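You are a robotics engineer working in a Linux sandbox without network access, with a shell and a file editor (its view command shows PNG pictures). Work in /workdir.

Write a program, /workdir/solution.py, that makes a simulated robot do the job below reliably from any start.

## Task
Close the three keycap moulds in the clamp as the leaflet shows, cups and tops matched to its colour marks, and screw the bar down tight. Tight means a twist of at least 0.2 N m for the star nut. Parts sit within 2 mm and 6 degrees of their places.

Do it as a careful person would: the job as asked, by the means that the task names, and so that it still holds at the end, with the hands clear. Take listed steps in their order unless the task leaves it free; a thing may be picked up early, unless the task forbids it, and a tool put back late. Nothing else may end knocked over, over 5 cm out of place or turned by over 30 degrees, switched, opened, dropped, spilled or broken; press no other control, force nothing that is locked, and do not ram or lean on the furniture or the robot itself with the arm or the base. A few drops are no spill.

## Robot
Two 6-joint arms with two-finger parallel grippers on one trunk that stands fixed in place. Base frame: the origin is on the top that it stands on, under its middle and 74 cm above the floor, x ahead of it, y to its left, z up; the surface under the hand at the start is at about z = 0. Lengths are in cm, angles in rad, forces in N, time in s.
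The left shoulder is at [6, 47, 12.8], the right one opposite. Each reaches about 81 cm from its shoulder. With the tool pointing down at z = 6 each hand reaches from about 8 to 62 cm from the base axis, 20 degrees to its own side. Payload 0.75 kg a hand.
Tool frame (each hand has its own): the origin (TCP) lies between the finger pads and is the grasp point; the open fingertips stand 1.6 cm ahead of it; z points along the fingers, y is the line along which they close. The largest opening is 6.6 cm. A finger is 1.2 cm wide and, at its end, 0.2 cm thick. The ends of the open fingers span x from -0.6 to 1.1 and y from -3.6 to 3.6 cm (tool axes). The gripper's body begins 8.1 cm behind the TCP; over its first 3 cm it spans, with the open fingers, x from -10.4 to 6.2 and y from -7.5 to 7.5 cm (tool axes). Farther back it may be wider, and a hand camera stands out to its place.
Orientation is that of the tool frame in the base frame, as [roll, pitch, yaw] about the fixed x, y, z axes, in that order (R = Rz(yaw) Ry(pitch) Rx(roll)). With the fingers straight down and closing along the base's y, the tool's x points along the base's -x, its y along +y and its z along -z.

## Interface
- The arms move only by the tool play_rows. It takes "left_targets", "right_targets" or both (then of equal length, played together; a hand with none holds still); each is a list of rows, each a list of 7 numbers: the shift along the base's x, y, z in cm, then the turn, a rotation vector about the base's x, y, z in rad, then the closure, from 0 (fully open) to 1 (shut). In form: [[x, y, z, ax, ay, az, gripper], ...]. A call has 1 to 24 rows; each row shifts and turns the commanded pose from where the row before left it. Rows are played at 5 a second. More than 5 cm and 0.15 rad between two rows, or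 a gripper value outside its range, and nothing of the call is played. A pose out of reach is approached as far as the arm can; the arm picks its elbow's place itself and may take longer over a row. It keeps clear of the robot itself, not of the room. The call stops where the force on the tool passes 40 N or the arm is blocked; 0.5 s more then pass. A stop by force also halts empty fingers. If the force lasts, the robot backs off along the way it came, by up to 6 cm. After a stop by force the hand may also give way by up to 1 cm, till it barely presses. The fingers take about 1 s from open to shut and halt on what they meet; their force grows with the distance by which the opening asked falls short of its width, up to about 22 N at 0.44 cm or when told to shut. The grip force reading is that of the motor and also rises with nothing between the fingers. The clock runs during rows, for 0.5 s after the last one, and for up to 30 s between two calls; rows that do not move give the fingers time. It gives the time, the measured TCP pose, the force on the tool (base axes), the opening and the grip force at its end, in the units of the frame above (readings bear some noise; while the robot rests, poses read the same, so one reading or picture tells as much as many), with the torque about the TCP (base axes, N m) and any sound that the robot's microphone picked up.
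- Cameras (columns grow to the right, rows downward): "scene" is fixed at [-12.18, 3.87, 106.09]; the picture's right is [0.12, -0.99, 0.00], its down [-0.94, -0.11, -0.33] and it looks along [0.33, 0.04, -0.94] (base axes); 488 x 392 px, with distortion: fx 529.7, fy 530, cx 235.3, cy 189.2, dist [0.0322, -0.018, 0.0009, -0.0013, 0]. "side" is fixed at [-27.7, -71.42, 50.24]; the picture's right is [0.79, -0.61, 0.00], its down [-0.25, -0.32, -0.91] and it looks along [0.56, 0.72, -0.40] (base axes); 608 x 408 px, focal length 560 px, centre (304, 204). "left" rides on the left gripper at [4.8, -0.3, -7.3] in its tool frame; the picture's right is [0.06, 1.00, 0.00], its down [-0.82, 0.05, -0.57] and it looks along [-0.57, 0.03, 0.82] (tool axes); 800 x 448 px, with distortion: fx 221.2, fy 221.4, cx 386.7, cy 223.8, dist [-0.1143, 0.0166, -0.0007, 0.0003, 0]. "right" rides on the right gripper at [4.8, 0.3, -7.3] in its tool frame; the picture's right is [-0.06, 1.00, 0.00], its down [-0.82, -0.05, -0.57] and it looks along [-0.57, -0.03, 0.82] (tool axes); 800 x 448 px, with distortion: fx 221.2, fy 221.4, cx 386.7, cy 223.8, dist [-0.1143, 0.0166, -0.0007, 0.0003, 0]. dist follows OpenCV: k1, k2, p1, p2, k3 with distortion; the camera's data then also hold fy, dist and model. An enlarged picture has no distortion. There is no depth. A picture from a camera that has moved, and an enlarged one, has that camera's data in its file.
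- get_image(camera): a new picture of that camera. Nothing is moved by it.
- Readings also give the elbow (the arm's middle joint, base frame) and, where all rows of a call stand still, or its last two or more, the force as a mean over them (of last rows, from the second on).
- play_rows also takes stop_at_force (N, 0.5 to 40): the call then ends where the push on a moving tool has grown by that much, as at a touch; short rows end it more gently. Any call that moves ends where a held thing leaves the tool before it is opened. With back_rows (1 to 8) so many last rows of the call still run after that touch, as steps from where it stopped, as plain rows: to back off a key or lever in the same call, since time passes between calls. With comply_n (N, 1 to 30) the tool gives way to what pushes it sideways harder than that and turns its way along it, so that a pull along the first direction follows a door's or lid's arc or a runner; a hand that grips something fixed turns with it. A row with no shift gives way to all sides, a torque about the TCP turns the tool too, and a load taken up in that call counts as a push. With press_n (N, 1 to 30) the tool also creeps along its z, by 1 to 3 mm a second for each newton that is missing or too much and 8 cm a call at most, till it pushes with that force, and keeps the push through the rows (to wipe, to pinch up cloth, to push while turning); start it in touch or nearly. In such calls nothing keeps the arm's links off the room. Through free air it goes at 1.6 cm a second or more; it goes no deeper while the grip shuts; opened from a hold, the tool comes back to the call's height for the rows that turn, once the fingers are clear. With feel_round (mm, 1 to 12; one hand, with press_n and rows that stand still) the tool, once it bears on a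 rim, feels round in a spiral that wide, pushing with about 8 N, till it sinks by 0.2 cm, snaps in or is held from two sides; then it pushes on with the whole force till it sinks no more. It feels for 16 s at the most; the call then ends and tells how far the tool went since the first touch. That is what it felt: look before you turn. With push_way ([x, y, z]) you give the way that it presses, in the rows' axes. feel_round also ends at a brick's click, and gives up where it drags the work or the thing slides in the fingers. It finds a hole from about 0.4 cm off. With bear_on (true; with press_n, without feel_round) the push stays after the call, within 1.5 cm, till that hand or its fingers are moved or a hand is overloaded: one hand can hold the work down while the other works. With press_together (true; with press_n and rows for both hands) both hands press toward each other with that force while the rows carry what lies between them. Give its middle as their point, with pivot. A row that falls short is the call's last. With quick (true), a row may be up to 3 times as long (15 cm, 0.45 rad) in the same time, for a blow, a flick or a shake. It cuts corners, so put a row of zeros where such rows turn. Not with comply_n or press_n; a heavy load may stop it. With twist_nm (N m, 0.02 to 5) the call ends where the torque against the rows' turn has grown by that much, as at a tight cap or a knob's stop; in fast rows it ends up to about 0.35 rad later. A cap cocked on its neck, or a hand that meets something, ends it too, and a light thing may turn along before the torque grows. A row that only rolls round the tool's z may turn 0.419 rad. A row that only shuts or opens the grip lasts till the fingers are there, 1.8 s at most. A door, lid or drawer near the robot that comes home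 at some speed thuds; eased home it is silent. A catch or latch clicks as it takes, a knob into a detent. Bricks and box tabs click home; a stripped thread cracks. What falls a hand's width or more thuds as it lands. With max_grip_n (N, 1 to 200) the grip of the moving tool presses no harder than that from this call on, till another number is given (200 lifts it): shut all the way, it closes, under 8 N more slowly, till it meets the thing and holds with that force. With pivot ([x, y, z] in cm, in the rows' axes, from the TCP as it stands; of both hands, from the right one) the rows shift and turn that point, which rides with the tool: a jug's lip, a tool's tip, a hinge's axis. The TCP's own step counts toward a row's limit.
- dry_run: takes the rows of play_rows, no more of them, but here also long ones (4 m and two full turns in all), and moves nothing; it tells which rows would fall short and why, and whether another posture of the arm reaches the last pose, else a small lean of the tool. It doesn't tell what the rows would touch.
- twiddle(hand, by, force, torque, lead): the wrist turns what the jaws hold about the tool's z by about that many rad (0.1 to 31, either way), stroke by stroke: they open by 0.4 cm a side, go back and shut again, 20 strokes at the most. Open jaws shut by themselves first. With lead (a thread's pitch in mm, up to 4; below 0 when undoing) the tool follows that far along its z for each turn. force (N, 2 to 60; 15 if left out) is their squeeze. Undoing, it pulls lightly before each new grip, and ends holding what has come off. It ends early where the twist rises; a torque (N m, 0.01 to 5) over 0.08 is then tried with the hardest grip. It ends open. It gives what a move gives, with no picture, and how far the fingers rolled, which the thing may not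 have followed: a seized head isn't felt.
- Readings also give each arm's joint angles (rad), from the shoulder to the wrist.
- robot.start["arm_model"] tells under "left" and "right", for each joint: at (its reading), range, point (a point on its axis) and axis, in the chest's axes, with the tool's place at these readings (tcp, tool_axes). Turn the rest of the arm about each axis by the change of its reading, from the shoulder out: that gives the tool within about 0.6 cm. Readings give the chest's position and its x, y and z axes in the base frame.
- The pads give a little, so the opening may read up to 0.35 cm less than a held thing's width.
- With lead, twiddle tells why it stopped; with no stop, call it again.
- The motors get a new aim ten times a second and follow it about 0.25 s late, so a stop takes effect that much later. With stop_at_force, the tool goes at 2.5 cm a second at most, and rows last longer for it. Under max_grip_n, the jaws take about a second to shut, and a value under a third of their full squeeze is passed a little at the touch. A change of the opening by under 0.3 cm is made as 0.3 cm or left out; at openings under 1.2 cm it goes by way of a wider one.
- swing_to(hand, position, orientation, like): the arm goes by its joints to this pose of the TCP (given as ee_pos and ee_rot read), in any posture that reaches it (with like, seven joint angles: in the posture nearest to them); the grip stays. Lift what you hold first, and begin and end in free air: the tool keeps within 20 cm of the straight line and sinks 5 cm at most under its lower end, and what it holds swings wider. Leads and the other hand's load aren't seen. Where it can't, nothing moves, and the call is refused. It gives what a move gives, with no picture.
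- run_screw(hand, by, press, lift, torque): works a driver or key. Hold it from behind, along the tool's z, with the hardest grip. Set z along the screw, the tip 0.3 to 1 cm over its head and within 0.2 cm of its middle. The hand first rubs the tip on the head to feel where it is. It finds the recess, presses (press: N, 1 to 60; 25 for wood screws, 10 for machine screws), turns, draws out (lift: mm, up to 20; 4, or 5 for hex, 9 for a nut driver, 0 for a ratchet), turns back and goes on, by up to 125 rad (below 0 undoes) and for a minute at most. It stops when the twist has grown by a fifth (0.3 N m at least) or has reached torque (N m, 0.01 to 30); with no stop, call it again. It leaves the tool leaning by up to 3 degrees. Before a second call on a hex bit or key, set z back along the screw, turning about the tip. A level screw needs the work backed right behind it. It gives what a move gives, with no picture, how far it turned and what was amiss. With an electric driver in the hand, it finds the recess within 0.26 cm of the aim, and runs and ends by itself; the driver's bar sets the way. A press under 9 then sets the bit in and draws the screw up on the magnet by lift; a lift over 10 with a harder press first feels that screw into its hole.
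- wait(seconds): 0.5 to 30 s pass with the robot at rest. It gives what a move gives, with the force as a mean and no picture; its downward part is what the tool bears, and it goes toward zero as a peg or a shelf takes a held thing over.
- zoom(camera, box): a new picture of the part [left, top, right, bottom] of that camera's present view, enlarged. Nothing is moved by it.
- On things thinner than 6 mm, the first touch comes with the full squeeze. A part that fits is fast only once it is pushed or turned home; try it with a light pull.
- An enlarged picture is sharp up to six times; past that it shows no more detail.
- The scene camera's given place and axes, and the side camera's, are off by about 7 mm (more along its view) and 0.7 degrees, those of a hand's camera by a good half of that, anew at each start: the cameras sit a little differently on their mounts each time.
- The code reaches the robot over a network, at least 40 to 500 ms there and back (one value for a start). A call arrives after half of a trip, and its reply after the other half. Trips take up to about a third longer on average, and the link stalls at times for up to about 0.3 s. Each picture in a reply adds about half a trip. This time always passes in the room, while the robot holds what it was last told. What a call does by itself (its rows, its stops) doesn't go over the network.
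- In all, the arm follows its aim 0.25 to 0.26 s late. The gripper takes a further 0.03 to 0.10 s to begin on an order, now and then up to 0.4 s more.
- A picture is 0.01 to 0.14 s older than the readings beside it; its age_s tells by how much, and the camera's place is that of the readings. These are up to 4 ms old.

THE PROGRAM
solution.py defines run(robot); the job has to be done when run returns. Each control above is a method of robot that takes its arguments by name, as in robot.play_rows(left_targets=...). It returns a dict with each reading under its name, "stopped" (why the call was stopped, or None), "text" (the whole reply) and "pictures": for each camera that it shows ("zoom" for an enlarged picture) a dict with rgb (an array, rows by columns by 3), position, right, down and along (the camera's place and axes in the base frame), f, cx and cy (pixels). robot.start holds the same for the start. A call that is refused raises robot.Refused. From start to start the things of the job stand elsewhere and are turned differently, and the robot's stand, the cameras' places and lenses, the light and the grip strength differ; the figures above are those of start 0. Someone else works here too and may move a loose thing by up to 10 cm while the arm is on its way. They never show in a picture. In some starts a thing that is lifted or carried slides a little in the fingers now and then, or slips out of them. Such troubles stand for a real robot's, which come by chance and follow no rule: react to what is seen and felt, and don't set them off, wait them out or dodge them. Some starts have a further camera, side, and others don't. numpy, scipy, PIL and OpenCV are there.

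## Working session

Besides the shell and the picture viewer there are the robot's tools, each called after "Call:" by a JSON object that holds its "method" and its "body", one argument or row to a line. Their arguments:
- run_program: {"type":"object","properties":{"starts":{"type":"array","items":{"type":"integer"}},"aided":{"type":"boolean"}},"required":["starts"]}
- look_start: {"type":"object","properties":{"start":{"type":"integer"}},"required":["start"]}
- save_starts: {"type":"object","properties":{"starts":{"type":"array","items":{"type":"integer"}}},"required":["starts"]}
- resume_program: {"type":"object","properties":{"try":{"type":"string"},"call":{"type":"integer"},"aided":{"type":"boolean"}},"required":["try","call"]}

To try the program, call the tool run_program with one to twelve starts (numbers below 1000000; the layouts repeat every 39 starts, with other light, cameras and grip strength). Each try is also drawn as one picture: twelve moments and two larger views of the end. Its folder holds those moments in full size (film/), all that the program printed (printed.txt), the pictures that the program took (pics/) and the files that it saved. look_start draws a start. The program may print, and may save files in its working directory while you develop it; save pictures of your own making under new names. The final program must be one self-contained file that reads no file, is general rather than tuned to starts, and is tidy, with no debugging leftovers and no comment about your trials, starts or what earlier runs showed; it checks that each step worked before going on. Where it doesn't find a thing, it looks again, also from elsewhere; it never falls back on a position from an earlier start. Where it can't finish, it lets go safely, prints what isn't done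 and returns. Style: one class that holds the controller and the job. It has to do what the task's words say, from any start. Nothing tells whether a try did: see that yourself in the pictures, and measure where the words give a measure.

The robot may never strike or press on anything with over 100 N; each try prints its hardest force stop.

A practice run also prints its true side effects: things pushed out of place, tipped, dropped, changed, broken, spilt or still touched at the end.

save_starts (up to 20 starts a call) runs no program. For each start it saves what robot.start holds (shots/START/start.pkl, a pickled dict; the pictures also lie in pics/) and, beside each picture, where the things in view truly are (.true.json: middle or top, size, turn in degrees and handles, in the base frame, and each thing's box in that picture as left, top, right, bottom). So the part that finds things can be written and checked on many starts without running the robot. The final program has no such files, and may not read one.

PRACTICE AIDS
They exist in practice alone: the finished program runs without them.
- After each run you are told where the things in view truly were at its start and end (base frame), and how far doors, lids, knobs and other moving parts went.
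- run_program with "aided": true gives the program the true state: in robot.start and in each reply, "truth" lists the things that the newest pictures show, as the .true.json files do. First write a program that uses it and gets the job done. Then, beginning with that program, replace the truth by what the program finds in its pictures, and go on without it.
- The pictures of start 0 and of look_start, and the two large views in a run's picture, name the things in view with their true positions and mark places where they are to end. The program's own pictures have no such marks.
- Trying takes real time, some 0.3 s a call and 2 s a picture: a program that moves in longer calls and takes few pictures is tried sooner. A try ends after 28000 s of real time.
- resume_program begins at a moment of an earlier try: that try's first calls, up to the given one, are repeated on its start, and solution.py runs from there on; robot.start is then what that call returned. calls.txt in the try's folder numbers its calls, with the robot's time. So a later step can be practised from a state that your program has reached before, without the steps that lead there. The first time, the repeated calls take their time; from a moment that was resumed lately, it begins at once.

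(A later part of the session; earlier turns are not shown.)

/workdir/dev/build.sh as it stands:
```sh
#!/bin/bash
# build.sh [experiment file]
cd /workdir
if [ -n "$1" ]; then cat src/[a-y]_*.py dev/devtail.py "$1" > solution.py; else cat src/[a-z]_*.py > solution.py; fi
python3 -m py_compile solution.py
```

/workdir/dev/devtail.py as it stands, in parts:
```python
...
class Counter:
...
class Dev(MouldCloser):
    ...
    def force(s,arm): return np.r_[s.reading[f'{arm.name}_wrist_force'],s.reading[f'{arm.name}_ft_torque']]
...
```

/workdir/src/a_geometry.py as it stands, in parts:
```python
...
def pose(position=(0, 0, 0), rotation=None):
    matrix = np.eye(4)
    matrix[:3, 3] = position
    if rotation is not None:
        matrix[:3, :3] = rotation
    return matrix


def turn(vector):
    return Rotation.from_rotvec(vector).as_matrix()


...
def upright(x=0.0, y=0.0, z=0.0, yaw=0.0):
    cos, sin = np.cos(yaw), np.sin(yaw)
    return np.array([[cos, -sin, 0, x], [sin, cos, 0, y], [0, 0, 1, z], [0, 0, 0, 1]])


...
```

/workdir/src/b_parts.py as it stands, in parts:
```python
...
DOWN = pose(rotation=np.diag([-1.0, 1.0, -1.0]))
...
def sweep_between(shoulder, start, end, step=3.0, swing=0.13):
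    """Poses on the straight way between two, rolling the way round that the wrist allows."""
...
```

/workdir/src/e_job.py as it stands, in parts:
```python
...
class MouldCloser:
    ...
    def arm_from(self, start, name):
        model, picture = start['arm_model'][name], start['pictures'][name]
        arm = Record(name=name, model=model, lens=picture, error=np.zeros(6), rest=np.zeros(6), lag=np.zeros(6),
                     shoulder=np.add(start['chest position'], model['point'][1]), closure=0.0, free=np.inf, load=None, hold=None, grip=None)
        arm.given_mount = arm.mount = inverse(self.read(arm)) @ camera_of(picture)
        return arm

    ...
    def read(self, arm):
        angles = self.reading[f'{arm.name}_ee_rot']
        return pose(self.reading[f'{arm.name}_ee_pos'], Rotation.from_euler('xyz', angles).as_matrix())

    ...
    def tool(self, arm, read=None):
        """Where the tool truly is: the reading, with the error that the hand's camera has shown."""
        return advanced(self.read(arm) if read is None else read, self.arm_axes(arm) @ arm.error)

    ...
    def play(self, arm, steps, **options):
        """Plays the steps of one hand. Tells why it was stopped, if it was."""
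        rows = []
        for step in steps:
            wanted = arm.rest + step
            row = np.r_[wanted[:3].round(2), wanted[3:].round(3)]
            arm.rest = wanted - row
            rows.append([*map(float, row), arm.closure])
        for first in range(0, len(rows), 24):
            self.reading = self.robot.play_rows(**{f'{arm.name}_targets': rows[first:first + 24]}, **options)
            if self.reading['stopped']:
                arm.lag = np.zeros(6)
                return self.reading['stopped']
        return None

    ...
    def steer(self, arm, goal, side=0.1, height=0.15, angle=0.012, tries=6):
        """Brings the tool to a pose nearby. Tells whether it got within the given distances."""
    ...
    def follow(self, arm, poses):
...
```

```bash
cd /workdir && grep -v checkpoint runs/028_start0/log.txt | cut -c1-220
```

```text
[543 t=822] spin -2.041130737660882 None roll 2.6 dpos [-2.3 -4.  -1.1] dz [-1.234 -1.473  0.005] [-3.3  -6.3   0.    0.07 -0.08 -0.09] 3.7 [1.126, 0.286, 0.0, 1.696, 0.042, 1.168, -2.627]
[544 t=822] #152 sight clamp [22.27  1.12 -0.01  0.03  0.03 96.48] q=0.81 n=141 [0.3  0.21 0.6  0.38 0.39 0.24]
[544 t=822] #153 nut nut [23.39 -8.98  6.1  -0.41  0.12 96.81] q=0.78 n=189 [0.29 0.22 0.44 0.82 0.78 1.09] REL [-10.16   0.03   6.1 ]
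[549 t=829] True [ 0.2 -0.5 -0.3 -0.3  0.  -0.2]
[550 t=831] shut [-0.1  0.2 -0.1 -0.1  0.1 -0.2] 2.7 [0.4  3.4  0.   0.06 0.02 0.04]
[551 t=835] spin 5.2 None roll -2.58 dpos [-3.5 -2.3  0.1] dz [-2.252 -0.71   0.063] [-0.7   2.3   3.   -0.2   0.16  0.14] 2.72 [1.121, 0.279, 0.0, 1.696, 0.063, 1.175, 2.546]
[553 t=840] spin -5.1862263234785635 None roll 2.57 dpos [ 0.5  1.3 -1. ] dz [ 1.706  0.126 -0.051] [ 1.8   6.   -1.6  -0.02 -0.03 -0.1 ] 3.71 [1.126, 0.276, 0.0, 1.703, 0.03, 1.141, -2.599]
[554 t=840] #154 sight clamp [21.92  0.89  0.34  0.02  0.03 96.15] q=0.47 n=125 [0.42 0.29 1.06 0.38 0.39 0.35]
[554 t=840] #155 nut nut [ 22.93  -9.28   6.05  -0.45   0.05 102.37] q=0.78 n=184 [0.36 0.25 0.5  0.81 0.8  1.1 ] REL [-10.4    0.52   6.05]
[559 t=848] True [-0.1  0.5 -0.1  0.1 -0.  -0.3]
[560 t=849] shut [ 0.3  0.  -0.1  0.   0.  -0.2] 2.65 [ 1.7   3.6   0.   -0.17 -0.09 -0.01]
[561 t=853] spin 5.2 None roll -2.62 dpos [-0.2 -2.4 -0.1] dz [-2.358 -0.527  0.074] [ 0.5   2.6   1.2  -0.18  0.23  0.06] 2.65 [1.119, 0.271, 0.0, 1.712, 0.066, 1.168, 2.576]
[563 t=859] spin -5.218015727239608 None roll 2.58 dpos [0.8 1.1 1.6] dz [ 2.263  0.189 -0.065] [ 2.8   6.7  -0.3  -0.07 -0.02 -0.07] 3.74 [1.136, 0.258, 0.0, 1.721, 0.028, 1.134, -2.602]
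[564 t=859] #156 sight clamp [21.7   1.24  0.35 -0.    0.02 96.24] q=0.37 n=127 [0.45 0.95 0.84 0.4  0.39 0.33]
[564 t=859] #157 nut nut [ 22.75  -9.53   5.94  -0.28   0.1  115.55] q=0.81 n=194 [0.32 0.26 0.52 0.82 0.81 1.11] REL [-10.64   0.73   5.94]
[570 t=867] False [ 0.9  0.2 -0.5  0.1 -0.3 -0.4]
[571 t=869] shut [ 0.5  0.3 -0.8  0.1 -0.2 -0.4] 2.67 [-0.2   2.8  -0.1  -0.08  0.02  0.12]
[572 t=873] spin 5.2 None roll -2.6 dpos [ 1.5 -2.6  0. ] dz [-2.366 -0.97   0.08 ] [-0.5   0.   -0.8  -0.15  0.11  0.1 ] 2.67 [1.115, 0.269, 0.0, 1.716, 0.066, 1.176, 2.559]
[574 t=878] spin -5.201233812613141 None roll 2.58 dpos [-0.2  5.   2.2] dz [ 2.611  1.213 -0.056] [ 2.1   7.1  -0.1  -0.08  0.   -0.08] 3.68 [1.138, 0.255, 0.0, 1.726, 0.03, 1.129, -2.601]
[575 t=878] #158 sight clamp [21.66  1.31  0.32  0.01  0.02 95.91] q=0.39 n=175 [0.35 0.65 0.77 0.38 0.35 0.28]
[575 t=878] #159 nut nut [22.7  -9.76  5.91 -0.22  0.04 91.36] q=0.82 n=190 [0.33 0.29 0.55 0.87 0.8  1.16] REL [-10.86   0.8    5.91]
[581 t=887] False [-0.1 -0.7 -2.2 -0.3 -0.2  0.1]
[582 t=888] shut [-0.3 -0.3 -2.2 -0.2 -0.2  0.3] 2.7 [-0.2   0.7   0.    0.   -0.09  0.02]
[583 t=892] spin 5.2 None roll -2.6 dpos [-1.8 -0.3 -0.1] dz [-2.676 -1.147  0.094] [-1.6   0.3  -0.5  -0.09  0.14  0.12] 2.72 [1.121, 0.264, 0.0, 1.717, 0.072, 1.178, 2.559]
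[585 t=898] spin -5.209959773972097 None roll 2.57 dpos [-4.8  3.4  6.6] dz [ 2.327  0.865 -0.044] [-1.3   4.6   4.5  -0.2  -0.01 -0.1 ] 3.7 [1.15, 0.237, 0.0, 1.73, 0.033, 1.134, -2.597]
[586 t=898] #160 sight clamp [21.62  1.46  0.36 -0.05  0.03 95.73] q=0.39 n=214 [0.33 0.59 0.7  0.36 0.32 0.26]
[586 t=898] #161 nut nut [22.42 -9.86  5.85 -0.28  0.1  75.08] q=0.78 n=180 [0.34 0.31 0.65 0.91 0.87 1.31] REL [-10.93   1.09   5.85]
[589 t=903] False [  0.8  -7.5 -10.2  -1.9   0.5   0.2]
[590 t=905] shut [  0.2  -6.5 -10.2  -1.7   0.4   0.4] 0.0 [-0.6   1.2  -0.6  -0.03 -0.05 -0.01]
[591 t=909] spin 5.2 None roll -2.61 dpos [-0.8  3.9 -0.4] dz [-2.756 -0.168  0.083] [ 2.1   7.3   2.3  -0.09 -0.06  0.1 ] 0.0 [1.129, 0.253, 0.0, 1.71, 0.084, 1.154, 2.557]
[593 t=916] spin -5.204923924078676 None roll 2.57 dpos [ 3.7 -3.8 -5.4] dz [ 2.958 -0.375 -0.125] [ 2.7   4.1  -1.   -0.15 -0.03 -0.06] 3.72 [1.147, 0.241, 0.0, 1.742, 0.03, 1.121, -2.592]
[594 t=916] #162 sight clamp [21.5   1.39  0.34  0.02  0.03 96.51] q=0.40 n=235 [0.26 0.47 0.69 0.37 0.33 0.24]
[594 t=916] #163 nut nut [22.4  -9.85  5.84 -0.33  0.18 77.49] q=0.80 n=188 [0.33 0.3  0.59 0.89 0.84 1.2 ] REL [-10.91   1.11   5.84]
[596 t=919] True [ 0.6 -0.2  0.2 -0.2 -0.  -0.4]
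[597 t=921] shut [ 0.2  0.1  0.2 -0.3 -0.2 -0.4] 2.65 [-0.7   0.2   0.1  -0.04 -0.08 -0.08]
[598 t=926] spin 5.2 None roll -2.6 dpos [-1.1 -0.8 -0.3] dz [-1.82  -1.186  0.038] [-0.1   0.9   1.6  -0.07  0.08  0.09] 2.65 [1.131, 0.257, 0.0, 1.742, 0.059, 1.155, 2.562]
[600 t=931] spin -5.204354699902501 None roll 2.58 dpos [ 0.7 -0.2 -1.2] dz [ 1.329  0.086 -0.04 ] [ 1.7   4.5  -1.6   0.07 -0.04 -0.06] 3.74 [1.14, 0.251, 0.0, 1.752, 0.031, 1.122, -2.606]
[601 t=931] #164 sight clamp [21.61  1.3   0.34 -0.   -0.01 95.85] q=0.34 n=194 [0.27 0.64 1.05 0.38 0.34 0.24]
[601 t=931] #165 nut nut [22.17 -9.9   5.79 -0.43  0.03 88.53] q=0.81 n=180 [0.38 0.3  0.58 0.93 0.85 1.32] REL [-10.93   1.34   5.79]
[607 t=940] False [ 0.9  0.7  1.1  0.2 -0.1 -0.1]
[608 t=942] shut [ 0.7  0.5  1.2  0.3 -0.1 -0.1] 2.69 [-3.3  -6.   -0.2   0.14 -0.05  0.02]
[609 t=946] spin 5.2 None roll -2.62 dpos [ 1.5 -0.4 -0.7] dz [-1.114 -0.329  0.026] [-1.1  -1.7   3.5   0.03  0.    0.09] 2.69 [1.136, 0.251, 0.0, 1.756, 0.047, 1.136, 2.581]
[611 t=952] spin -5.219521121533808 None roll 2.58 dpos [ 2.2  1.6 -0.5] dz [ 1.138  0.011 -0.027] [ 0.6   3.5  -0.3   0.02 -0.08 -0.06] 3.7 [1.143, 0.255, 0.0, 1.751, 0.024, 1.119, -2.602]
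[612 t=952] #166 sight clamp [21.59  1.32  0.33  0.02 -0.   95.8 ] q=0.38 n=214 [0.28 0.46 1.01 0.38 0.35 0.25]
[612 t=952] #167 nut nut [22.15 -9.92  5.71 -0.41  0.11 89.78] q=0.82 n=180 [0.38 0.3  0.58 0.91 0.83 1.3 ] REL [-10.95   1.36   5.71]
[618 t=960] False [ 0.1  1.2  0.5  0.3 -0.1  0.2]
[619 t=962] shut [ 0.5  0.4  0.9  0.1 -0.2  0.2] 2.69 [-2.4  -4.1  -0.6   0.07 -0.04  0.02]
[620 t=966] spin 5.2 None roll -2.62 dpos [ 1.  -0.6 -0.6] dz [-1.076 -0.814  0.017] [ 0.4  -0.9   4.3  -0.15  0.09  0.14] 2.7 [1.138, 0.253, 0.0, 1.754, 0.045, 1.14, 2.587]
```

```bash
cd /workdir && python3 - <<'E'
p='src/e_job.py'; s=open(p).read()
s=s.replace("""            arm.rest = wanted - row
""","""            arm.rest, arm.axis = wanted - row, turn(row[3:]) @ arm.axis
""")
s=s.replace("closure=0.0, free=np.inf,","axis=DOWN[:3, 2], closure=0.0, free=np.inf,")
open(p,'w').write(s)
E
cat > dev/x12.py <<'E'
def run(robot):
    s=Dev(Counter(robot)); arm=s.arms[1]
    def spin(angle,**k):
        n=int(abs(angle)/0.4)+1; b=s.read(arm); q=np.array(s.reading[f'{arm.name}_joint angles'])
        st=s.play(arm,[np.r_[0,0,0,arm.axis*angle/n]]*n+[np.zeros(6)]*2,**k)
        a=s.read(arm); print('spin',angle,st,'dpos',((a-b)[:3,3]*10).round(1),'dz',((a-b)[:2,2]*57).round(2),s.force(arm)[5],((s.reading[f'{arm.name}_joint angles']-q)*1000).round()[[0,1,3,4,5]],'off',((arm.axis-a[:3,2])[:2]*57).round(2))
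    t=s.tool(arm); goal=upright(24,-12,16,1.0)@pose(rotation=turn((0.02,0.01,0)))@DOWN
    s.follow(arm,sweep_between(arm.shoulder,t,goal)); s.steer(arm,goal,0.05)
    spin(-2.4)
    for k in range(4): spin(1.25)
    spin(-5); s.steer(arm,s.tool(arm)@pose((0.2,0.2,0.2)),0.05); spin(5)
    spin(-2.5,twist_nm=0.02); spin(2.5); spin(-2.5)
    print(s.play(arm,[np.r_[0,0,1,0,0,0]]*3,stop_at_force=0.5)); spin(2.5); spin(-2.5)
E
dev/build.sh dev/x12.py
```

```text
(no output)
```

Call:
{"method": "run_program", "body": {
  "starts": [0,2]
}}

```text
start 0: the program ran to its end; ended at 47 s after 21 calls; force stops 0; side effects: none; picture: runs/029_start0/film.png
truly, at the start (base frame, cm): mould clamp middle [22.4, 1.2, 3.5], turned -83.0 degrees; mould cup middle [14.8, 19.9, 1.4], turned 65.0 degrees; mould cup middle [25.2, 21.3, 1.4], turned 45.0 degrees; mould cup middle [30.7, 34.8, 1.4], turned 29.0 degrees; stem core middle [8.3, -0.5, 1.2], turned 116.0 degrees; stem core middle [6.0, 11.1, 1.2], turned 48.0 degrees; stem core middle [13.4, -16.3, 1.2], turned 111.0 degrees; mould top middle [13.9, -25.1, 0.8], turned -84.0 degrees; mould top middle [39.1, -17.4, 0.8], turned -39.0 degrees; mould top middle [23.4, -16.9, 0.8], turned -98.0 degrees; pressure bar middle [32.6, 6.7, 0.5], turned -92.0 degrees; star nut middle [12.1, 8.0, 0.7], turned 99.0 degrees; star nut middle [43.6, -30.4, 0.7], turned -6.0 degrees; mould leaflet middle [47.8, 19.9, 13.3], turned -94.0 degrees; green t-shirt middle [69.6, -30.0, 0.2], its own corners (two of the hem, then the upper outer ends) [[87.9, -16.5, 0.2], [87.8, -43.4, 0.5], [60.9, -50.9, 0.3], [60.9, -9.1, 0.3]], the middle of its top edge [53.6, -30.0, 0.2], 100% lying open; volume knob middle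 [34.2, 45.1, 0.8], turned -90.0 degrees
truly, at the end (base frame, cm): mould clamp middle [22.4, 1.2, 3.5], turned -83.0 degrees; mould cup middle [14.8, 19.9, 1.4], turned 65.0 degrees; mould cup middle [25.2, 21.3, 1.4], turned 45.0 degrees; mould cup middle [30.7, 34.8, 1.4], turned 29.0 degrees; stem core middle [8.3, -0.5, 1.2], turned 116.0 degrees; stem core middle [6.0, 11.1, 1.2], turned 48.0 degrees; stem core middle [13.4, -16.3, 1.2], turned 111.0 degrees; mould top middle [13.9, -25.1, 0.8], turned -84.0 degrees; mould top middle [39.1, -17.4, 0.8], turned -39.0 degrees; mould top middle [23.4, -16.9, 0.8], turned -98.0 degrees; pressure bar middle [32.6, 6.7, 0.5], turned -92.0 degrees; star nut middle [12.1, 8.0, 0.7], turned 99.0 degrees; star nut middle [43.6, -30.4, 0.7], turned -6.0 degrees; mould leaflet middle [47.8, 19.9, 13.3], turned -94.0 degrees; volume knob middle [34.2, 45.1, 0.8], turned -90.0 degrees; pad keycap middle [29.4, 45.1, 0.6], turned -88.0 degrees
spin -2.4 None dpos [-0.1  0.4  1.1] dz [0.19 0.5 ] -0.06 [  0.  -9.   9.  -1. -13.] off [0.7  1.33]
spin 1.25 None dpos [-0.5 -1.7 -0.9] dz [ 0.1  -0.18] 0.1 [ 2. -2.  5. -2.  0.] off [0.63 1.52]
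spin 1.25 None dpos [-0.8 -0.5  0.3] dz [-0.23 -0.18] 0.06 [0. 0. 0. 2. 4.] off [0.83 1.7 ]
spin 1.25 None dpos [0.  0.4 0. ] dz [0.1  0.11] 0.07 [ 0.  0.  0.  1. -2.] off [0.75 1.58]
spin 1.25 None dpos [ 0.  -0.3  0. ] dz [-0.03 -0.06] 0.06 [ 0.  0.  0. -1.  2.] off [0.8  1.65]
spin -5 None dpos [0.9 1.9 0. ] dz [0.1  0.56] -0.09 [ 0.  0.  0.  1. -9.] off [0.68 1.15]
spin 5 None dpos [ 0.4  0.  -1.5] dz [-0.04 -0.11] 0.08 [-2.  4.  2.  0. -3.] off [0.38 0.66]
spin -2.5 None dpos [ 0.4 -0.7 -1.2] dz [-0.04 -0.33] -0.13 [ 0.  2.  0. -1.  3.] off [0.47 1.  ]
spin 2.5 None dpos [ 0.5  1.1 -0.4] dz [0.16 0.33] 0.09 [ 0.  0.  0.  0. -9.] off [0.32 0.68]
spin -2.5 None dpos [-0.4 -1.4  0. ] dz [-0.18 -0.46] -0.08 [0. 0. 0. 0. 9.] off [0.47 1.17]
stopped in row 1 (right hand): the force on the tool changed by as much as was asked; the commanded pose now lies on the row's line, as far along as the tool got
spin 2.5 None dpos [-0.1  0.4  0.1] dz [-0.04  0.1 ] 0.08 [ 0.  0.  0.  1. -3.] off [0.53 0.98]
spin -2.5 None dpos [0.2 0.1 0. ] dz [-0.01  0.02] -0.08 [0. 0. 0. 0. 0.] off [0.58 0.94]

start 2: the program ran to its end; ended at 44 s after 19 calls; force stops 0; side effects: none; picture: runs/029_start2/film.png
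truly, at the start (base frame, cm): mould clamp middle [25.0, 0.0, 3.5], turned -90.0 degrees; mould cup middle [16.7, 2.7, 1.4], turned 105.0 degrees; mould cup middle [26.9, 16.7, 1.4], turned -115.0 degrees; mould cup middle [34.5, 13.7, 1.4], turned 100.0 degrees; stem core middle [22.8, 33.4, 1.2], turned -81.0 degrees; stem core middle [28.3, -25.0, 1.2], turned -143.0 degrees; stem core middle [8.6, -12.5, 1.2], turned 39.0 degrees; mould top middle [17.4, -20.1, 0.8], turned -114.0 degrees; mould top middle [8.8, -3.4, 0.8], turned -171.0 degrees; mould top middle [17.6, 13.2, 0.8], turned 2.0 degrees; pressure bar middle [35.0, -7.0, 0.5], turned 88.0 degrees; star nut middle [31.7, 32.0, 0.7], turned 106.0 degrees; star nut middle [21.2, -26.9, 0.7], turned 98.0 degrees; mould leaflet middle [50.5, 15.6, 13.3], turned -84.0 degrees; volume knob middle [34.2, 45.1, 0.8], turned -90.0 degrees; pad keycap middle [29.4, 45.1, 0.6], turned -88.0 degrees
truly, at the end (base frame, cm): mould clamp middle [25.0, 0.0, 3.5], turned -90.0 degrees; mould cup middle [16.7, 2.7, 1.4], turned 105.0 degrees; mould cup middle [26.9, 16.7, 1.4], turned -115.0 degrees; mould cup middle [34.5, 13.7, 1.4], turned 100.0 degrees; stem core middle [22.8, 33.4, 1.2], turned -81.0 degrees; stem core middle [28.3, -25.0, 1.2], turned -143.0 degrees; stem core middle [8.6, -12.5, 1.2], turned 39.0 degrees; mould top middle [17.4, -20.1, 0.8], turned -114.0 degrees; mould top middle [8.8, -3.4, 0.8], turned -171.0 degrees; mould top middle [17.6, 13.2, 0.8], turned 2.0 degrees; pressure bar middle [35.0, -7.0, 0.5], turned 88.0 degrees; star nut middle [31.7, 32.0, 0.7], turned 106.0 degrees; star nut middle [21.2, -26.9, 0.7], turned 98.0 degrees; mould leaflet middle [50.5, 15.6,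 13.3], turned -84.0 degrees; volume knob middle [34.2, 45.1, 0.8], turned -90.0 degrees; pad keycap middle [29.4, 45.1, 0.6], turned -88.0 degrees
spin -2.4 None dpos [-0.4  0.6  2.8] dz [0.26 0.41] -0.07 [ 2. -7. -1. -3. -3.] off [0.86 1.81]
spin 1.25 None dpos [-0.3  0.5  0. ] dz [-0.05  0.21] 0.06 [ 0.  0.  0.  3. -2.] off [0.88 1.62]
spin 1.25 None dpos [0.6 0.4 0.2] dz [0.2  0.15] 0.04 [ 0.  0.  0.  0. -2.] off [0.72 1.45]
spin 1.25 None dpos [-0.4  0.3  0.1] dz [-0.1  -0.01] 0.1 [ 0.  0.  0.  2. -1.] off [0.81 1.51]
spin 1.25 None dpos [-0.4 -1.2  1.1] dz [-0.1  -0.16] 0.1 [ 0. -3.  0. -2.  5.] off [0.91 1.66]
spin -5 None dpos [1.1 0.8 0.2] dz [0.32 0.3 ] -0.09 [ 0.  0.  0. -3. -5.] off [0.59 1.38]
spin 5 None dpos [-1.4 -0.9  1. ] dz [0.01 0.4 ] 0.08 [  2. -11.   9.   2.  -7.] off [0.88 1.38]
spin -2.5 None dpos [-0.7 -1.4 -0.7] dz [ 0.12 -0.09] -0.1 [ 0. -1.  5. -2.  2.] off [0.78 1.49]
spin 2.5 None dpos [-0.4  0.2  0.2] dz [ 0.01 -0.07] 0.11 [ 1.  0.  0. -1. -2.] off [0.75 1.55]
spin -2.5 None dpos [-0.8 -0.7  0.2] dz [-0.26 -0.16] -0.07 [0. 0. 0. 3. 5.] off [1.03 1.72]
stopped in row 1 (right hand): the force on the tool changed by as much as was asked; the commanded pose now lies on the row's line, as far along as the tool got
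spin 2.5 None dpos [ 0.3  0.9 -3.8] dz [0.25 0.45] 0.08 [  0.   0.  12.   0. -21.] off [0.62 1.09]
spin -2.5 None dpos [-0.4 -0.9 -0.3] dz [-0.16 -0.23] -0.1 [0. 0. 2. 0. 4.] off [0.75 1.38]
```

```bash
cd /workdir && wc -l src/* dev/*.py dev/build.sh && cat src/a_geometry.py src/b_parts.py
```

```text
  196 src/a_geometry.py
  177 src/b_parts.py
  146 src/c_pictures.py
   82 src/d_finding.py
  530 src/e_job.py
   39 dev/base0.py
   59 dev/devtail.py
   13 dev/draw.py
   20 dev/kin.py
   20 dev/lib.py
   17 dev/p_id.py
   15 dev/p_id2.py
   16 dev/stats.py
    7 dev/t1.py
   17 dev/t_mount.py
   26 dev/t_plan.py
   19 dev/t_spot.py
   13 dev/tile.py
    7 dev/truth.py
   24 dev/x1.py
   11 dev/x10.py
   24 dev/x11.py
   13 dev/x12.py
   19 dev/x2.py
   12 dev/x3.py
   11 dev/x4.py
   12 dev/x5.py
   20 dev/x6.py
   17 dev/x7.py
   28 dev/x8.py
   29 dev/x9.py
    5 dev/build.sh
 1644 total
"""Closes three keycap moulds in their clamp and screws the pressure bar down.

Lengths are in cm, angles in rad. Poses are 4 x 4 matrices. Every part is known by its shape,
which is laid onto the edges in the cameras' pictures.
"""
from functools import lru_cache
from itertools import combinations, permutations, product
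from types import SimpleNamespace as Record

import cv2
import numpy as np
from scipy.spatial import ConvexHull
from scipy.spatial.transform import Rotation


# ---------------------------------------------------------------- poses

def pose(position=(0, 0, 0), rotation=None):
    matrix = np.eye(4)
    matrix[:3, 3] = position
    if rotation is not None:
        matrix[:3, :3] = rotation
    return matrix


def turn(vector):
    return Rotation.from_rotvec(vector).as_matrix()


def turn_of(matrix):
    return Rotation.from_matrix(matrix[:3, :3]).as_rotvec()


def upright(x=0.0, y=0.0, z=0.0, yaw=0.0):
    cos, sin = np.cos(yaw), np.sin(yaw)
    return np.array([[cos, -sin, 0, x], [sin, cos, 0, y], [0, 0, 1, z], [0, 0, 0, 1]])


def inverse(matrix):
    back = matrix[:3, :3].T
    return pose(-back @ matrix[:3, 3], back)


def carry(matrix, points):
    return np.asarray(points, float) @ matrix[:3, :3].T + matrix[:3, 3]


def yaw_of(matrix):
    return np.arctan2(matrix[1, 0] - matrix[0, 1], matrix[0, 0] + matrix[1, 1])


def tilt_of(matrix):
    return np.arccos(np.clip(matrix[2, 2], -1, 1))


def wrap(angle, period=2 * np.pi):
    return (angle + period / 2) % period - period / 2


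def length(vector):
    return float(np.linalg.norm(vector))


def unit(vectors):
    return vectors / np.maximum(np.linalg.norm(vectors, axis=-1, keepdims=True), 1e-9)


def difference(goal, now):
    """The shift and the turn that lead from one pose to another."""
    return np.r_[goal[:3, 3] - now[:3, 3], turn_of(goal @ inverse(now))]


def advanced(matrix, step):
    return pose(matrix[:3, 3] + step[:3], turn(step[3:6]) @ matrix[:3, :3])


def raised(matrix, height):
    return upright(z=height) @ matrix


# ---------------------------------------------------------------- convex solids, as rows of planes

def hull(corners):
    return np.unique(ConvexHull(corners).equations.round(4), axis=0)


def block(x, y, z):
    return hull(list(product(x, y, z)))


def placed(solids, matrix, grown=0.0):
    back = inverse(matrix)
    return [planes @ back - [0, 0, 0, grown] for planes in solids]


def distance_to(planes, points):
    return (points @ planes[:, :3].T + planes[:, 3]).max(axis=1)


def hidden_by(planes, eye, points):
    """Which of the points the solid hides from the eye."""
    start = planes[:, :3] @ eye + planes[:, 3]
    fall = start - (points @ planes[:, :3].T + planes[:, 3])
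    share = start / np.where(abs(fall) < 1e-9, 1e-9, fall)
    enters = np.where(fall >= 0, share, 0).max(axis=1, initial=0)
    leaves = np.where(fall < 0, share, 1).min(axis=1, initial=1)
    return enters < leaves


# ---------------------------------------------------------------- shapes

def loft(levels, at=(0.0, 0.0), corner=0.0, lobes=None, cut=False):
    """A solid (or a cut) through levels of (z, half x, half y); with lobes it is round or a star."""
    return Record(levels=np.array(levels, float), at=np.array(at, float), corner=corner, lobes=lobes, cut=cut)


def outline(piece, level):
    z, half_x, half_y = level
    if piece.lobes is not None:
        angle = np.linspace(0, 2 * np.pi, 72 if piece.lobes else 20, endpoint=False)
        radius = half_x + piece.lobes * np.cos(6 * angle)
        flat = np.c_[radius * np.cos(angle), radius * np.sin(angle)]
    else:
        quarter = np.array([[half_x, half_y - piece.corner], [half_x - piece.corner, half_y]])
        half = np.vstack([quarter, quarter[::-1] * [-1, 1]])
        flat = np.vstack([half, -half])[::1 if piece.corner else 2]
    return np.c_[flat + piece.at, np.full(len(flat), z)]


def along(start, end, spacing):
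    """Points on a straight edge, kept off its ends, each with the edge's direction."""
    start, end = np.array(start, float), np.array(end, float)
    count = int(length(end - start) / spacing)
    share = (np.arange(count)[:, None] + 1) / (count + 1)
    return np.hstack([start + share * (end - start), np.tile(unit(end - start), (count, 1))])


def shape(pieces, spacing, marks=()):
    """The edges and the outer solids of a thing that is made of lofts, with the edges of marks on it."""
    edges, solids = list(marks), []
    for piece in pieces:
        rings = [outline(piece, level) for level in piece.levels]
        for ring in rings:
            if piece.lobes is None:
                edges += [along(ring[i - 1], ring[i], spacing) for i in range(len(ring))]
            else:
                edges.append(np.hstack([ring, unit(np.roll(ring, -1, axis=0) - np.roll(ring, 1, axis=0))]))
        if piece.lobes is None:
            edges += [along(a, b, spacing) for lower, upper in zip(rings, rings[1:]) for a, b in zip(lower, upper)]
        if len(rings) > 1 and not piece.cut:
            solids.append(hull(np.vstack(rings)[::6 if piece.lobes else 1]))
    return Record(pieces=[p for p in pieces if len(p.levels) > 1], edges=np.vstack(edges), solids=solids, scale=np.ones(3))


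def squeezed(form, scale):
    """The shape of a soft thing that is pressed to these shares of its size."""
    return Record(pieces=form.pieces, edges=np.hstack([form.edges[:, :3] * scale, unit(form.edges[:, 3:] * scale)]),
                  solids=[planes / [*scale, 1] for planes in form.solids], scale=np.array(scale))


def inside(form, points):
    solid = np.zeros(len(points), bool)
    for piece in form.pieces:
        skin = 0.012 if piece.cut else -0.012
        z = piece.levels[:, 0]
        near = np.flatnonzero((points[:, 2] > z[0] - skin) & (points[:, 2] < z[-1] + skin))
        x, y = (points[near, :2] - piece.at).T
        half_x = np.interp(points[near, 2], z, piece.levels[:, 1]) + skin
        if piece.lobes is None:
            half_y = np.interp(points[near, 2], z, piece.levels[:, 2]) + skin
            x, y = abs(x), abs(y)
            hit = (x < half_x) & (y < half_y) & (x + y < half_x + half_y - piece.corner)
        else:
            hit = np.hypot(x, y) < half_x + piece.lobes * np.cos(6 * np.arctan2(y, x))
        solid[near[hit]] = not piece.cut
    return solid


RAY = np.r_[np.arange(0.03, 0.4, 0.05), np.arange(0.4, 3.2, 0.14), np.arange(3.2, 9.0, 0.3)]


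def seen_edges(form, eye):
    """The edge points that can be seen from eye (both in the shape's frame), with the flanks of round posts."""
    edges = [form.edges]
    for piece in form.pieces:
        if piece.lobes == 0 and not piece.cut:
            towards = unit(eye[:2] - piece.at)
            (foot, radius, _), (head, _, _) = piece.levels[:2]
            for side in (radius, -radius):
                flank = (piece.at + side * np.array([-towards[1], towards[0]])) * form.scale[:2]
                edges.append(along((*flank, foot), (*flank, head), 0.1))
    edges = np.vstack(edges)
    rays = edges[:, None, :3] + RAY[:, None] * unit(eye - edges[:, :3])[:, None]
    return edges[~inside(form, rays.reshape(-1, 3) / form.scale).reshape(len(edges), -1).any(axis=1)]


# ---------------------------------------------------------------- the parts and the hand

POCKETS = (-6.0, 0.0, 6.0)
STUDS = (-10.2, 10.2)


def squares(*levels):
    return [(z, half, half) for z, half in levels]


def cross_mark(reach, half, z):
    corners = [(reach, -half), (reach, half), (half, half), (half, reach)]
    return [along(*carry(upright(z=z, yaw=quarter * np.pi / 2), [(*a, 0), (*b, 0)]), 0.035)
            for quarter in range(4) for a, b in zip(corners, corners[1:])]


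def clamp_pieces():
    pieces = [loft([(0.15, 11.5, 3.5), (1.37, 11.5, 3.5)])]
    for x in POCKETS:
        pieces += [loft([(0.79, 1.865, 2.46), (1.37, 1.865, 2.46)], (x, 0), cut=True), loft([(0.79, 1.3, 1.9)], (x, 0)),
                   loft([(1.37, 1.6, 0.3)], (x, 3)), loft([(1.37, 1.6, 0.3)], (x, -3))]
    return pieces + [loft(squares((1.37, 0.3), (6.75, 0.3), (7.0, 0.22)), (x, 0), lobes=0) for x in STUDS]


SHAPES = {
    'clamp': shape(clamp_pieces(), 0.25),
    'cup': shape([loft([(0.12, 1.8, 2.4), (2.15, 1.8, 2.4), (2.2, 1.75, 2.35)], corner=0.1),
                  loft(squares((1.89, 1.24), (2.2, 1.24)), corner=0.1, cut=True),
                  loft(squares((0.8, 0.747), (1.89, 0.94)), corner=0.1, cut=True)]
                 + [loft(squares((2.2, 0.3), (2.5, 0.3), (2.8, 0.176)), (0, y), lobes=0) for y in (1.84, -1.84)], 0.15),
    'core': shape([loft(squares((0, 0.6), (0.78, 0.74)), corner=0.08),
                   loft(squares((0.78, 1.2), (1.0, 1.2)), corner=0.07),
                   loft(squares((1.0, 0.65), (2.15, 0.65), (2.3, 0.52)), corner=0.07)],
                  0.12, cross_mark(0.19, 0.057, 2.305)),
    'top': shape([loft([(0, 1.8, 2.4), (1.6, 1.8, 2.4)]), loft(squares((0, 0.72), (1.6, 0.71)), cut=True)]
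                 + [loft(squares((0, 0.337), (1.6, 0.337)), (0, y), lobes=0, cut=True) for y in (1.84, -1.84)], 0.15),
    'bar': shape([loft([(0, 11.28, 1.47), (0.98, 11.28, 1.47)])]
                 + [loft(squares((0, 0.39), (0.98, 0.39)), (x, 0), lobes=0, cut=True) for x in STUDS], 0.25),
    'nut': shape([loft(squares((0.03, 1.3), (1.22, 1.3), (1.3, 1.25)), lobes=0.111),
                  loft(squares((0, 0.335), (1.3, 0.335)), lobes=0, cut=True)], 0.15),
}


def sort_of(name, **facts):
    edges = SHAPES[name].edges
    return Record(name=name, form=SHAPES[name], radius=np.hypot(edges[:, 0], edges[:, 1]).max(),
                  height=edges[:, 2].max(), **facts)


# period: the turn after which it looks the same; face: the height of its main face; patch: a spot that shows its
# colour; tips: how high the fingertips take it; widths: across its y and its x; seat: its height on what bears it;
# entry: how far above the seat it first meets that.
SORTS = {each.name: each for each in (
    sort_of('clamp', period=np.pi, face=1.37, patch=(3.0, 1.0, 1.37)),
    sort_of('cup', period=np.pi, face=2.2, patch=(1.5, 1.8, 2.2), tips=1.0, widths=(4.8, 3.6), seat=0.8, entry=0.58),
    sort_of('core', period=np.pi / 2, face=1.0, patch=(0.37, 0.37, 2.3), tips=1.25, widths=(1.3,), seat=1.2, entry=1.0),
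    sort_of('top', period=np.pi, face=1.6, patch=(1.3, 1.4, 1.6), tips=0.4, widths=(4.8, 3.6), seat=2.2, entry=1.21),
    sort_of('bar', period=np.pi, face=0.98, patch=(5.0, 0.7, 1.0), tips=0.25, widths=(3.0,), seat=4.6, entry=2.4),
    sort_of('nut', period=np.pi / 3, face=1.3, patch=(0.6, 0.6, 1.3), tips=0.35, widths=(2.8,), seat=7.0, entry=0.0))}


def on_leaflet(across, up):
    """A point on the face of the leaflet, which leans back from the middle of its foot."""
    return across, 0.454 * up, 0.891 * up


LEAFLET = shape([], 0, [along(on_leaflet(-21, up), on_leaflet(21, up), 0.8) for up in (0, 13.8)]
                + [along(on_leaflet(x, 0), on_leaflet(x, 14), 0.5) for x in (-21, -10.1, 0, 10.1, 21)])

WIDEST = 6.6
TIP = 1.6


def finger_corner(gap, side, height, near, outer):
    """A corner of a finger's cross-section, so high above its tip; near is the camera's side."""
    x = 0.843 + 0.191 * height if near else -0.157 - 0.351 * height
    y = 0.18 + 0.452 * height if outer else 0.098 * height
    return x, side * (gap / 2 + y), TIP - height


def finger_outline(gap):
    edges = []
    for side in (1, -1):
        for a, b in (((0, 0, 0), (0, 1, 0)), ((0, 1, 0), (0, 1, 1)), ((0, 0, 0), (3.5, 0, 0)), ((0, 1, 1), (3.5, 1, 1))):
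            edges.append(along(finger_corner(gap, side, *a), finger_corner(gap, side, *b), 0.06 if b[0] == 0 else 0.15))
    return shape([], 0, edges)


@lru_cache(maxsize=64)
def finger_solids(gap):
    solids = []
    for side in (1, -1):
        corners = [finger_corner(gap, side, *key) for key in product((0, 6.5), (0, 1), (0, 1))]
        solids.append(hull(corners + [(x, y, -8.1) for x, y, _ in corners[4:]]))
    return solids


HAND_BODY = [block((-2.5, 2.5), (-7.5, 7.5), (-11.5, -8.1)), block((2, 7), (-2.6, 2.6), (-12, -6.6)),
             block((-13, -2), (-3, 3), (-17, -9)), block((-4.5, 4.5), (-4.5, 4.5), (-24, -11))]


def grip_on(sort, quarter=0, lean=0.0):
    """How the tool stands on a part: turned by quarters and leaning about the line along which it closes."""
    off_axis = 0.0 if sort.name == 'nut' else 0.34
    tool = (upright(z=sort.tips + 0.4 * abs(np.sin(lean)), yaw=quarter * np.pi / 2)
            @ pose(rotation=turn((0, np.pi + lean, 0))) @ pose((-off_axis, 0, -TIP)))
    width = sort.widths[quarter % len(sort.widths)]
    return Record(tool=tool, width=width, opening=min(width + 1.5, WIDEST), lean=lean, quarter=quarter)


# ---------------------------------------------------------------- the arm

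WRIST = 20.0
LINKS = (30.6, 30.0)
ROLL_LIMIT = 2.85


def joint_effects(model, angles):
    """How each joint shifts and turns the tool, per rad, at these readings."""
    frame, pivots, axes = np.eye(4), [], []
    for point, axis, change in zip(np.array(model['point']), np.array(model['axis']), np.subtract(angles, model['at'])):
        if axis.any():
            pivots.append(carry(frame, point))
            axes.append(frame[:3, :3] @ axis)
            rotation = turn(axis * change)
            frame = frame @ pose(point - rotation @ point, rotation)
    return np.vstack([np.cross(axes, carry(frame, model['tcp']) - pivots).T, np.transpose(axes)])


def heading(shoulder, point):
    return np.arctan2(point[1] - shoulder[1], point[0] - shoulder[0])


def stretch(shoulder, tool):
    return length(carry(tool, (0, 0, -WRIST)) - shoulder)


DOWN = pose(rotation=np.diag([-1.0, 1.0, -1.0]))


def roll(shoulder, tool):
    """How far the hand is rolled out of the plane of its arm."""
    return wrap(yaw_of(tool @ DOWN) - heading(shoulder, carry(tool, (0, 0, -WRIST))))


def forearm(shoulder, tool):
    """The pose whose x leads from the wrist to the elbow."""
    wrist = carry(tool, (0, 0, -WRIST))
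    span = min(length(wrist - shoulder), sum(LINKS) - 0.1)
    bend = np.arccos(np.clip((span ** 2 + LINKS[1] ** 2 - LINKS[0] ** 2) / (2 * span * LINKS[1]), -1, 1))
    slope = bend + np.arcsin(np.clip((shoulder[2] - wrist[2]) / span, -1, 1))
    return upright(*wrist, heading(wrist, shoulder)) @ pose(rotation=turn((0, -slope, 0)))


FOREARM = [block((-3, LINKS[1]), (-4, 4), (-4, 4))]


def sweep_between(shoulder, start, end, step=3.0, swing=0.13):
    """Poses on the straight way between two, rolling the way round that the wrist allows."""
    rolls = roll(shoulder, start), roll(shoulder, end)
    leans = [turn_of(upright(yaw=-yaw_of(each @ DOWN)) @ each @ DOWN) for each in (start, end)]
    headings = [heading(shoulder, carry(each, (0, 0, -WRIST))) for each in (start, end)]
    yaw = rolls[1] - rolls[0] + wrap(headings[1] - headings[0])
    count = int(max(length(end[:3, 3] - start[:3, 3]) / step, (abs(yaw) + length(leans[1] - leans[0])) / swing)) + 1
    poses = []
    for share in np.arange(1, count + 1) / count:
        tilted = pose(rotation=turn(leans[0] + share * (leans[1] - leans[0]))) @ DOWN
        position = start[:3, 3] + share * (end[:3, 3] - start[:3, 3])
        poses.append(upright(*position, yaw_of(start @ DOWN) + share * yaw) @ tilted)
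    return poses


def post(centre, radius, heights):
    angles = np.arange(0, 2 * np.pi, 1.5 / radius)
    return [(centre[0] + radius * np.cos(a), centre[1] + radius * np.sin(a), z) for a in angles for z in heights]
```

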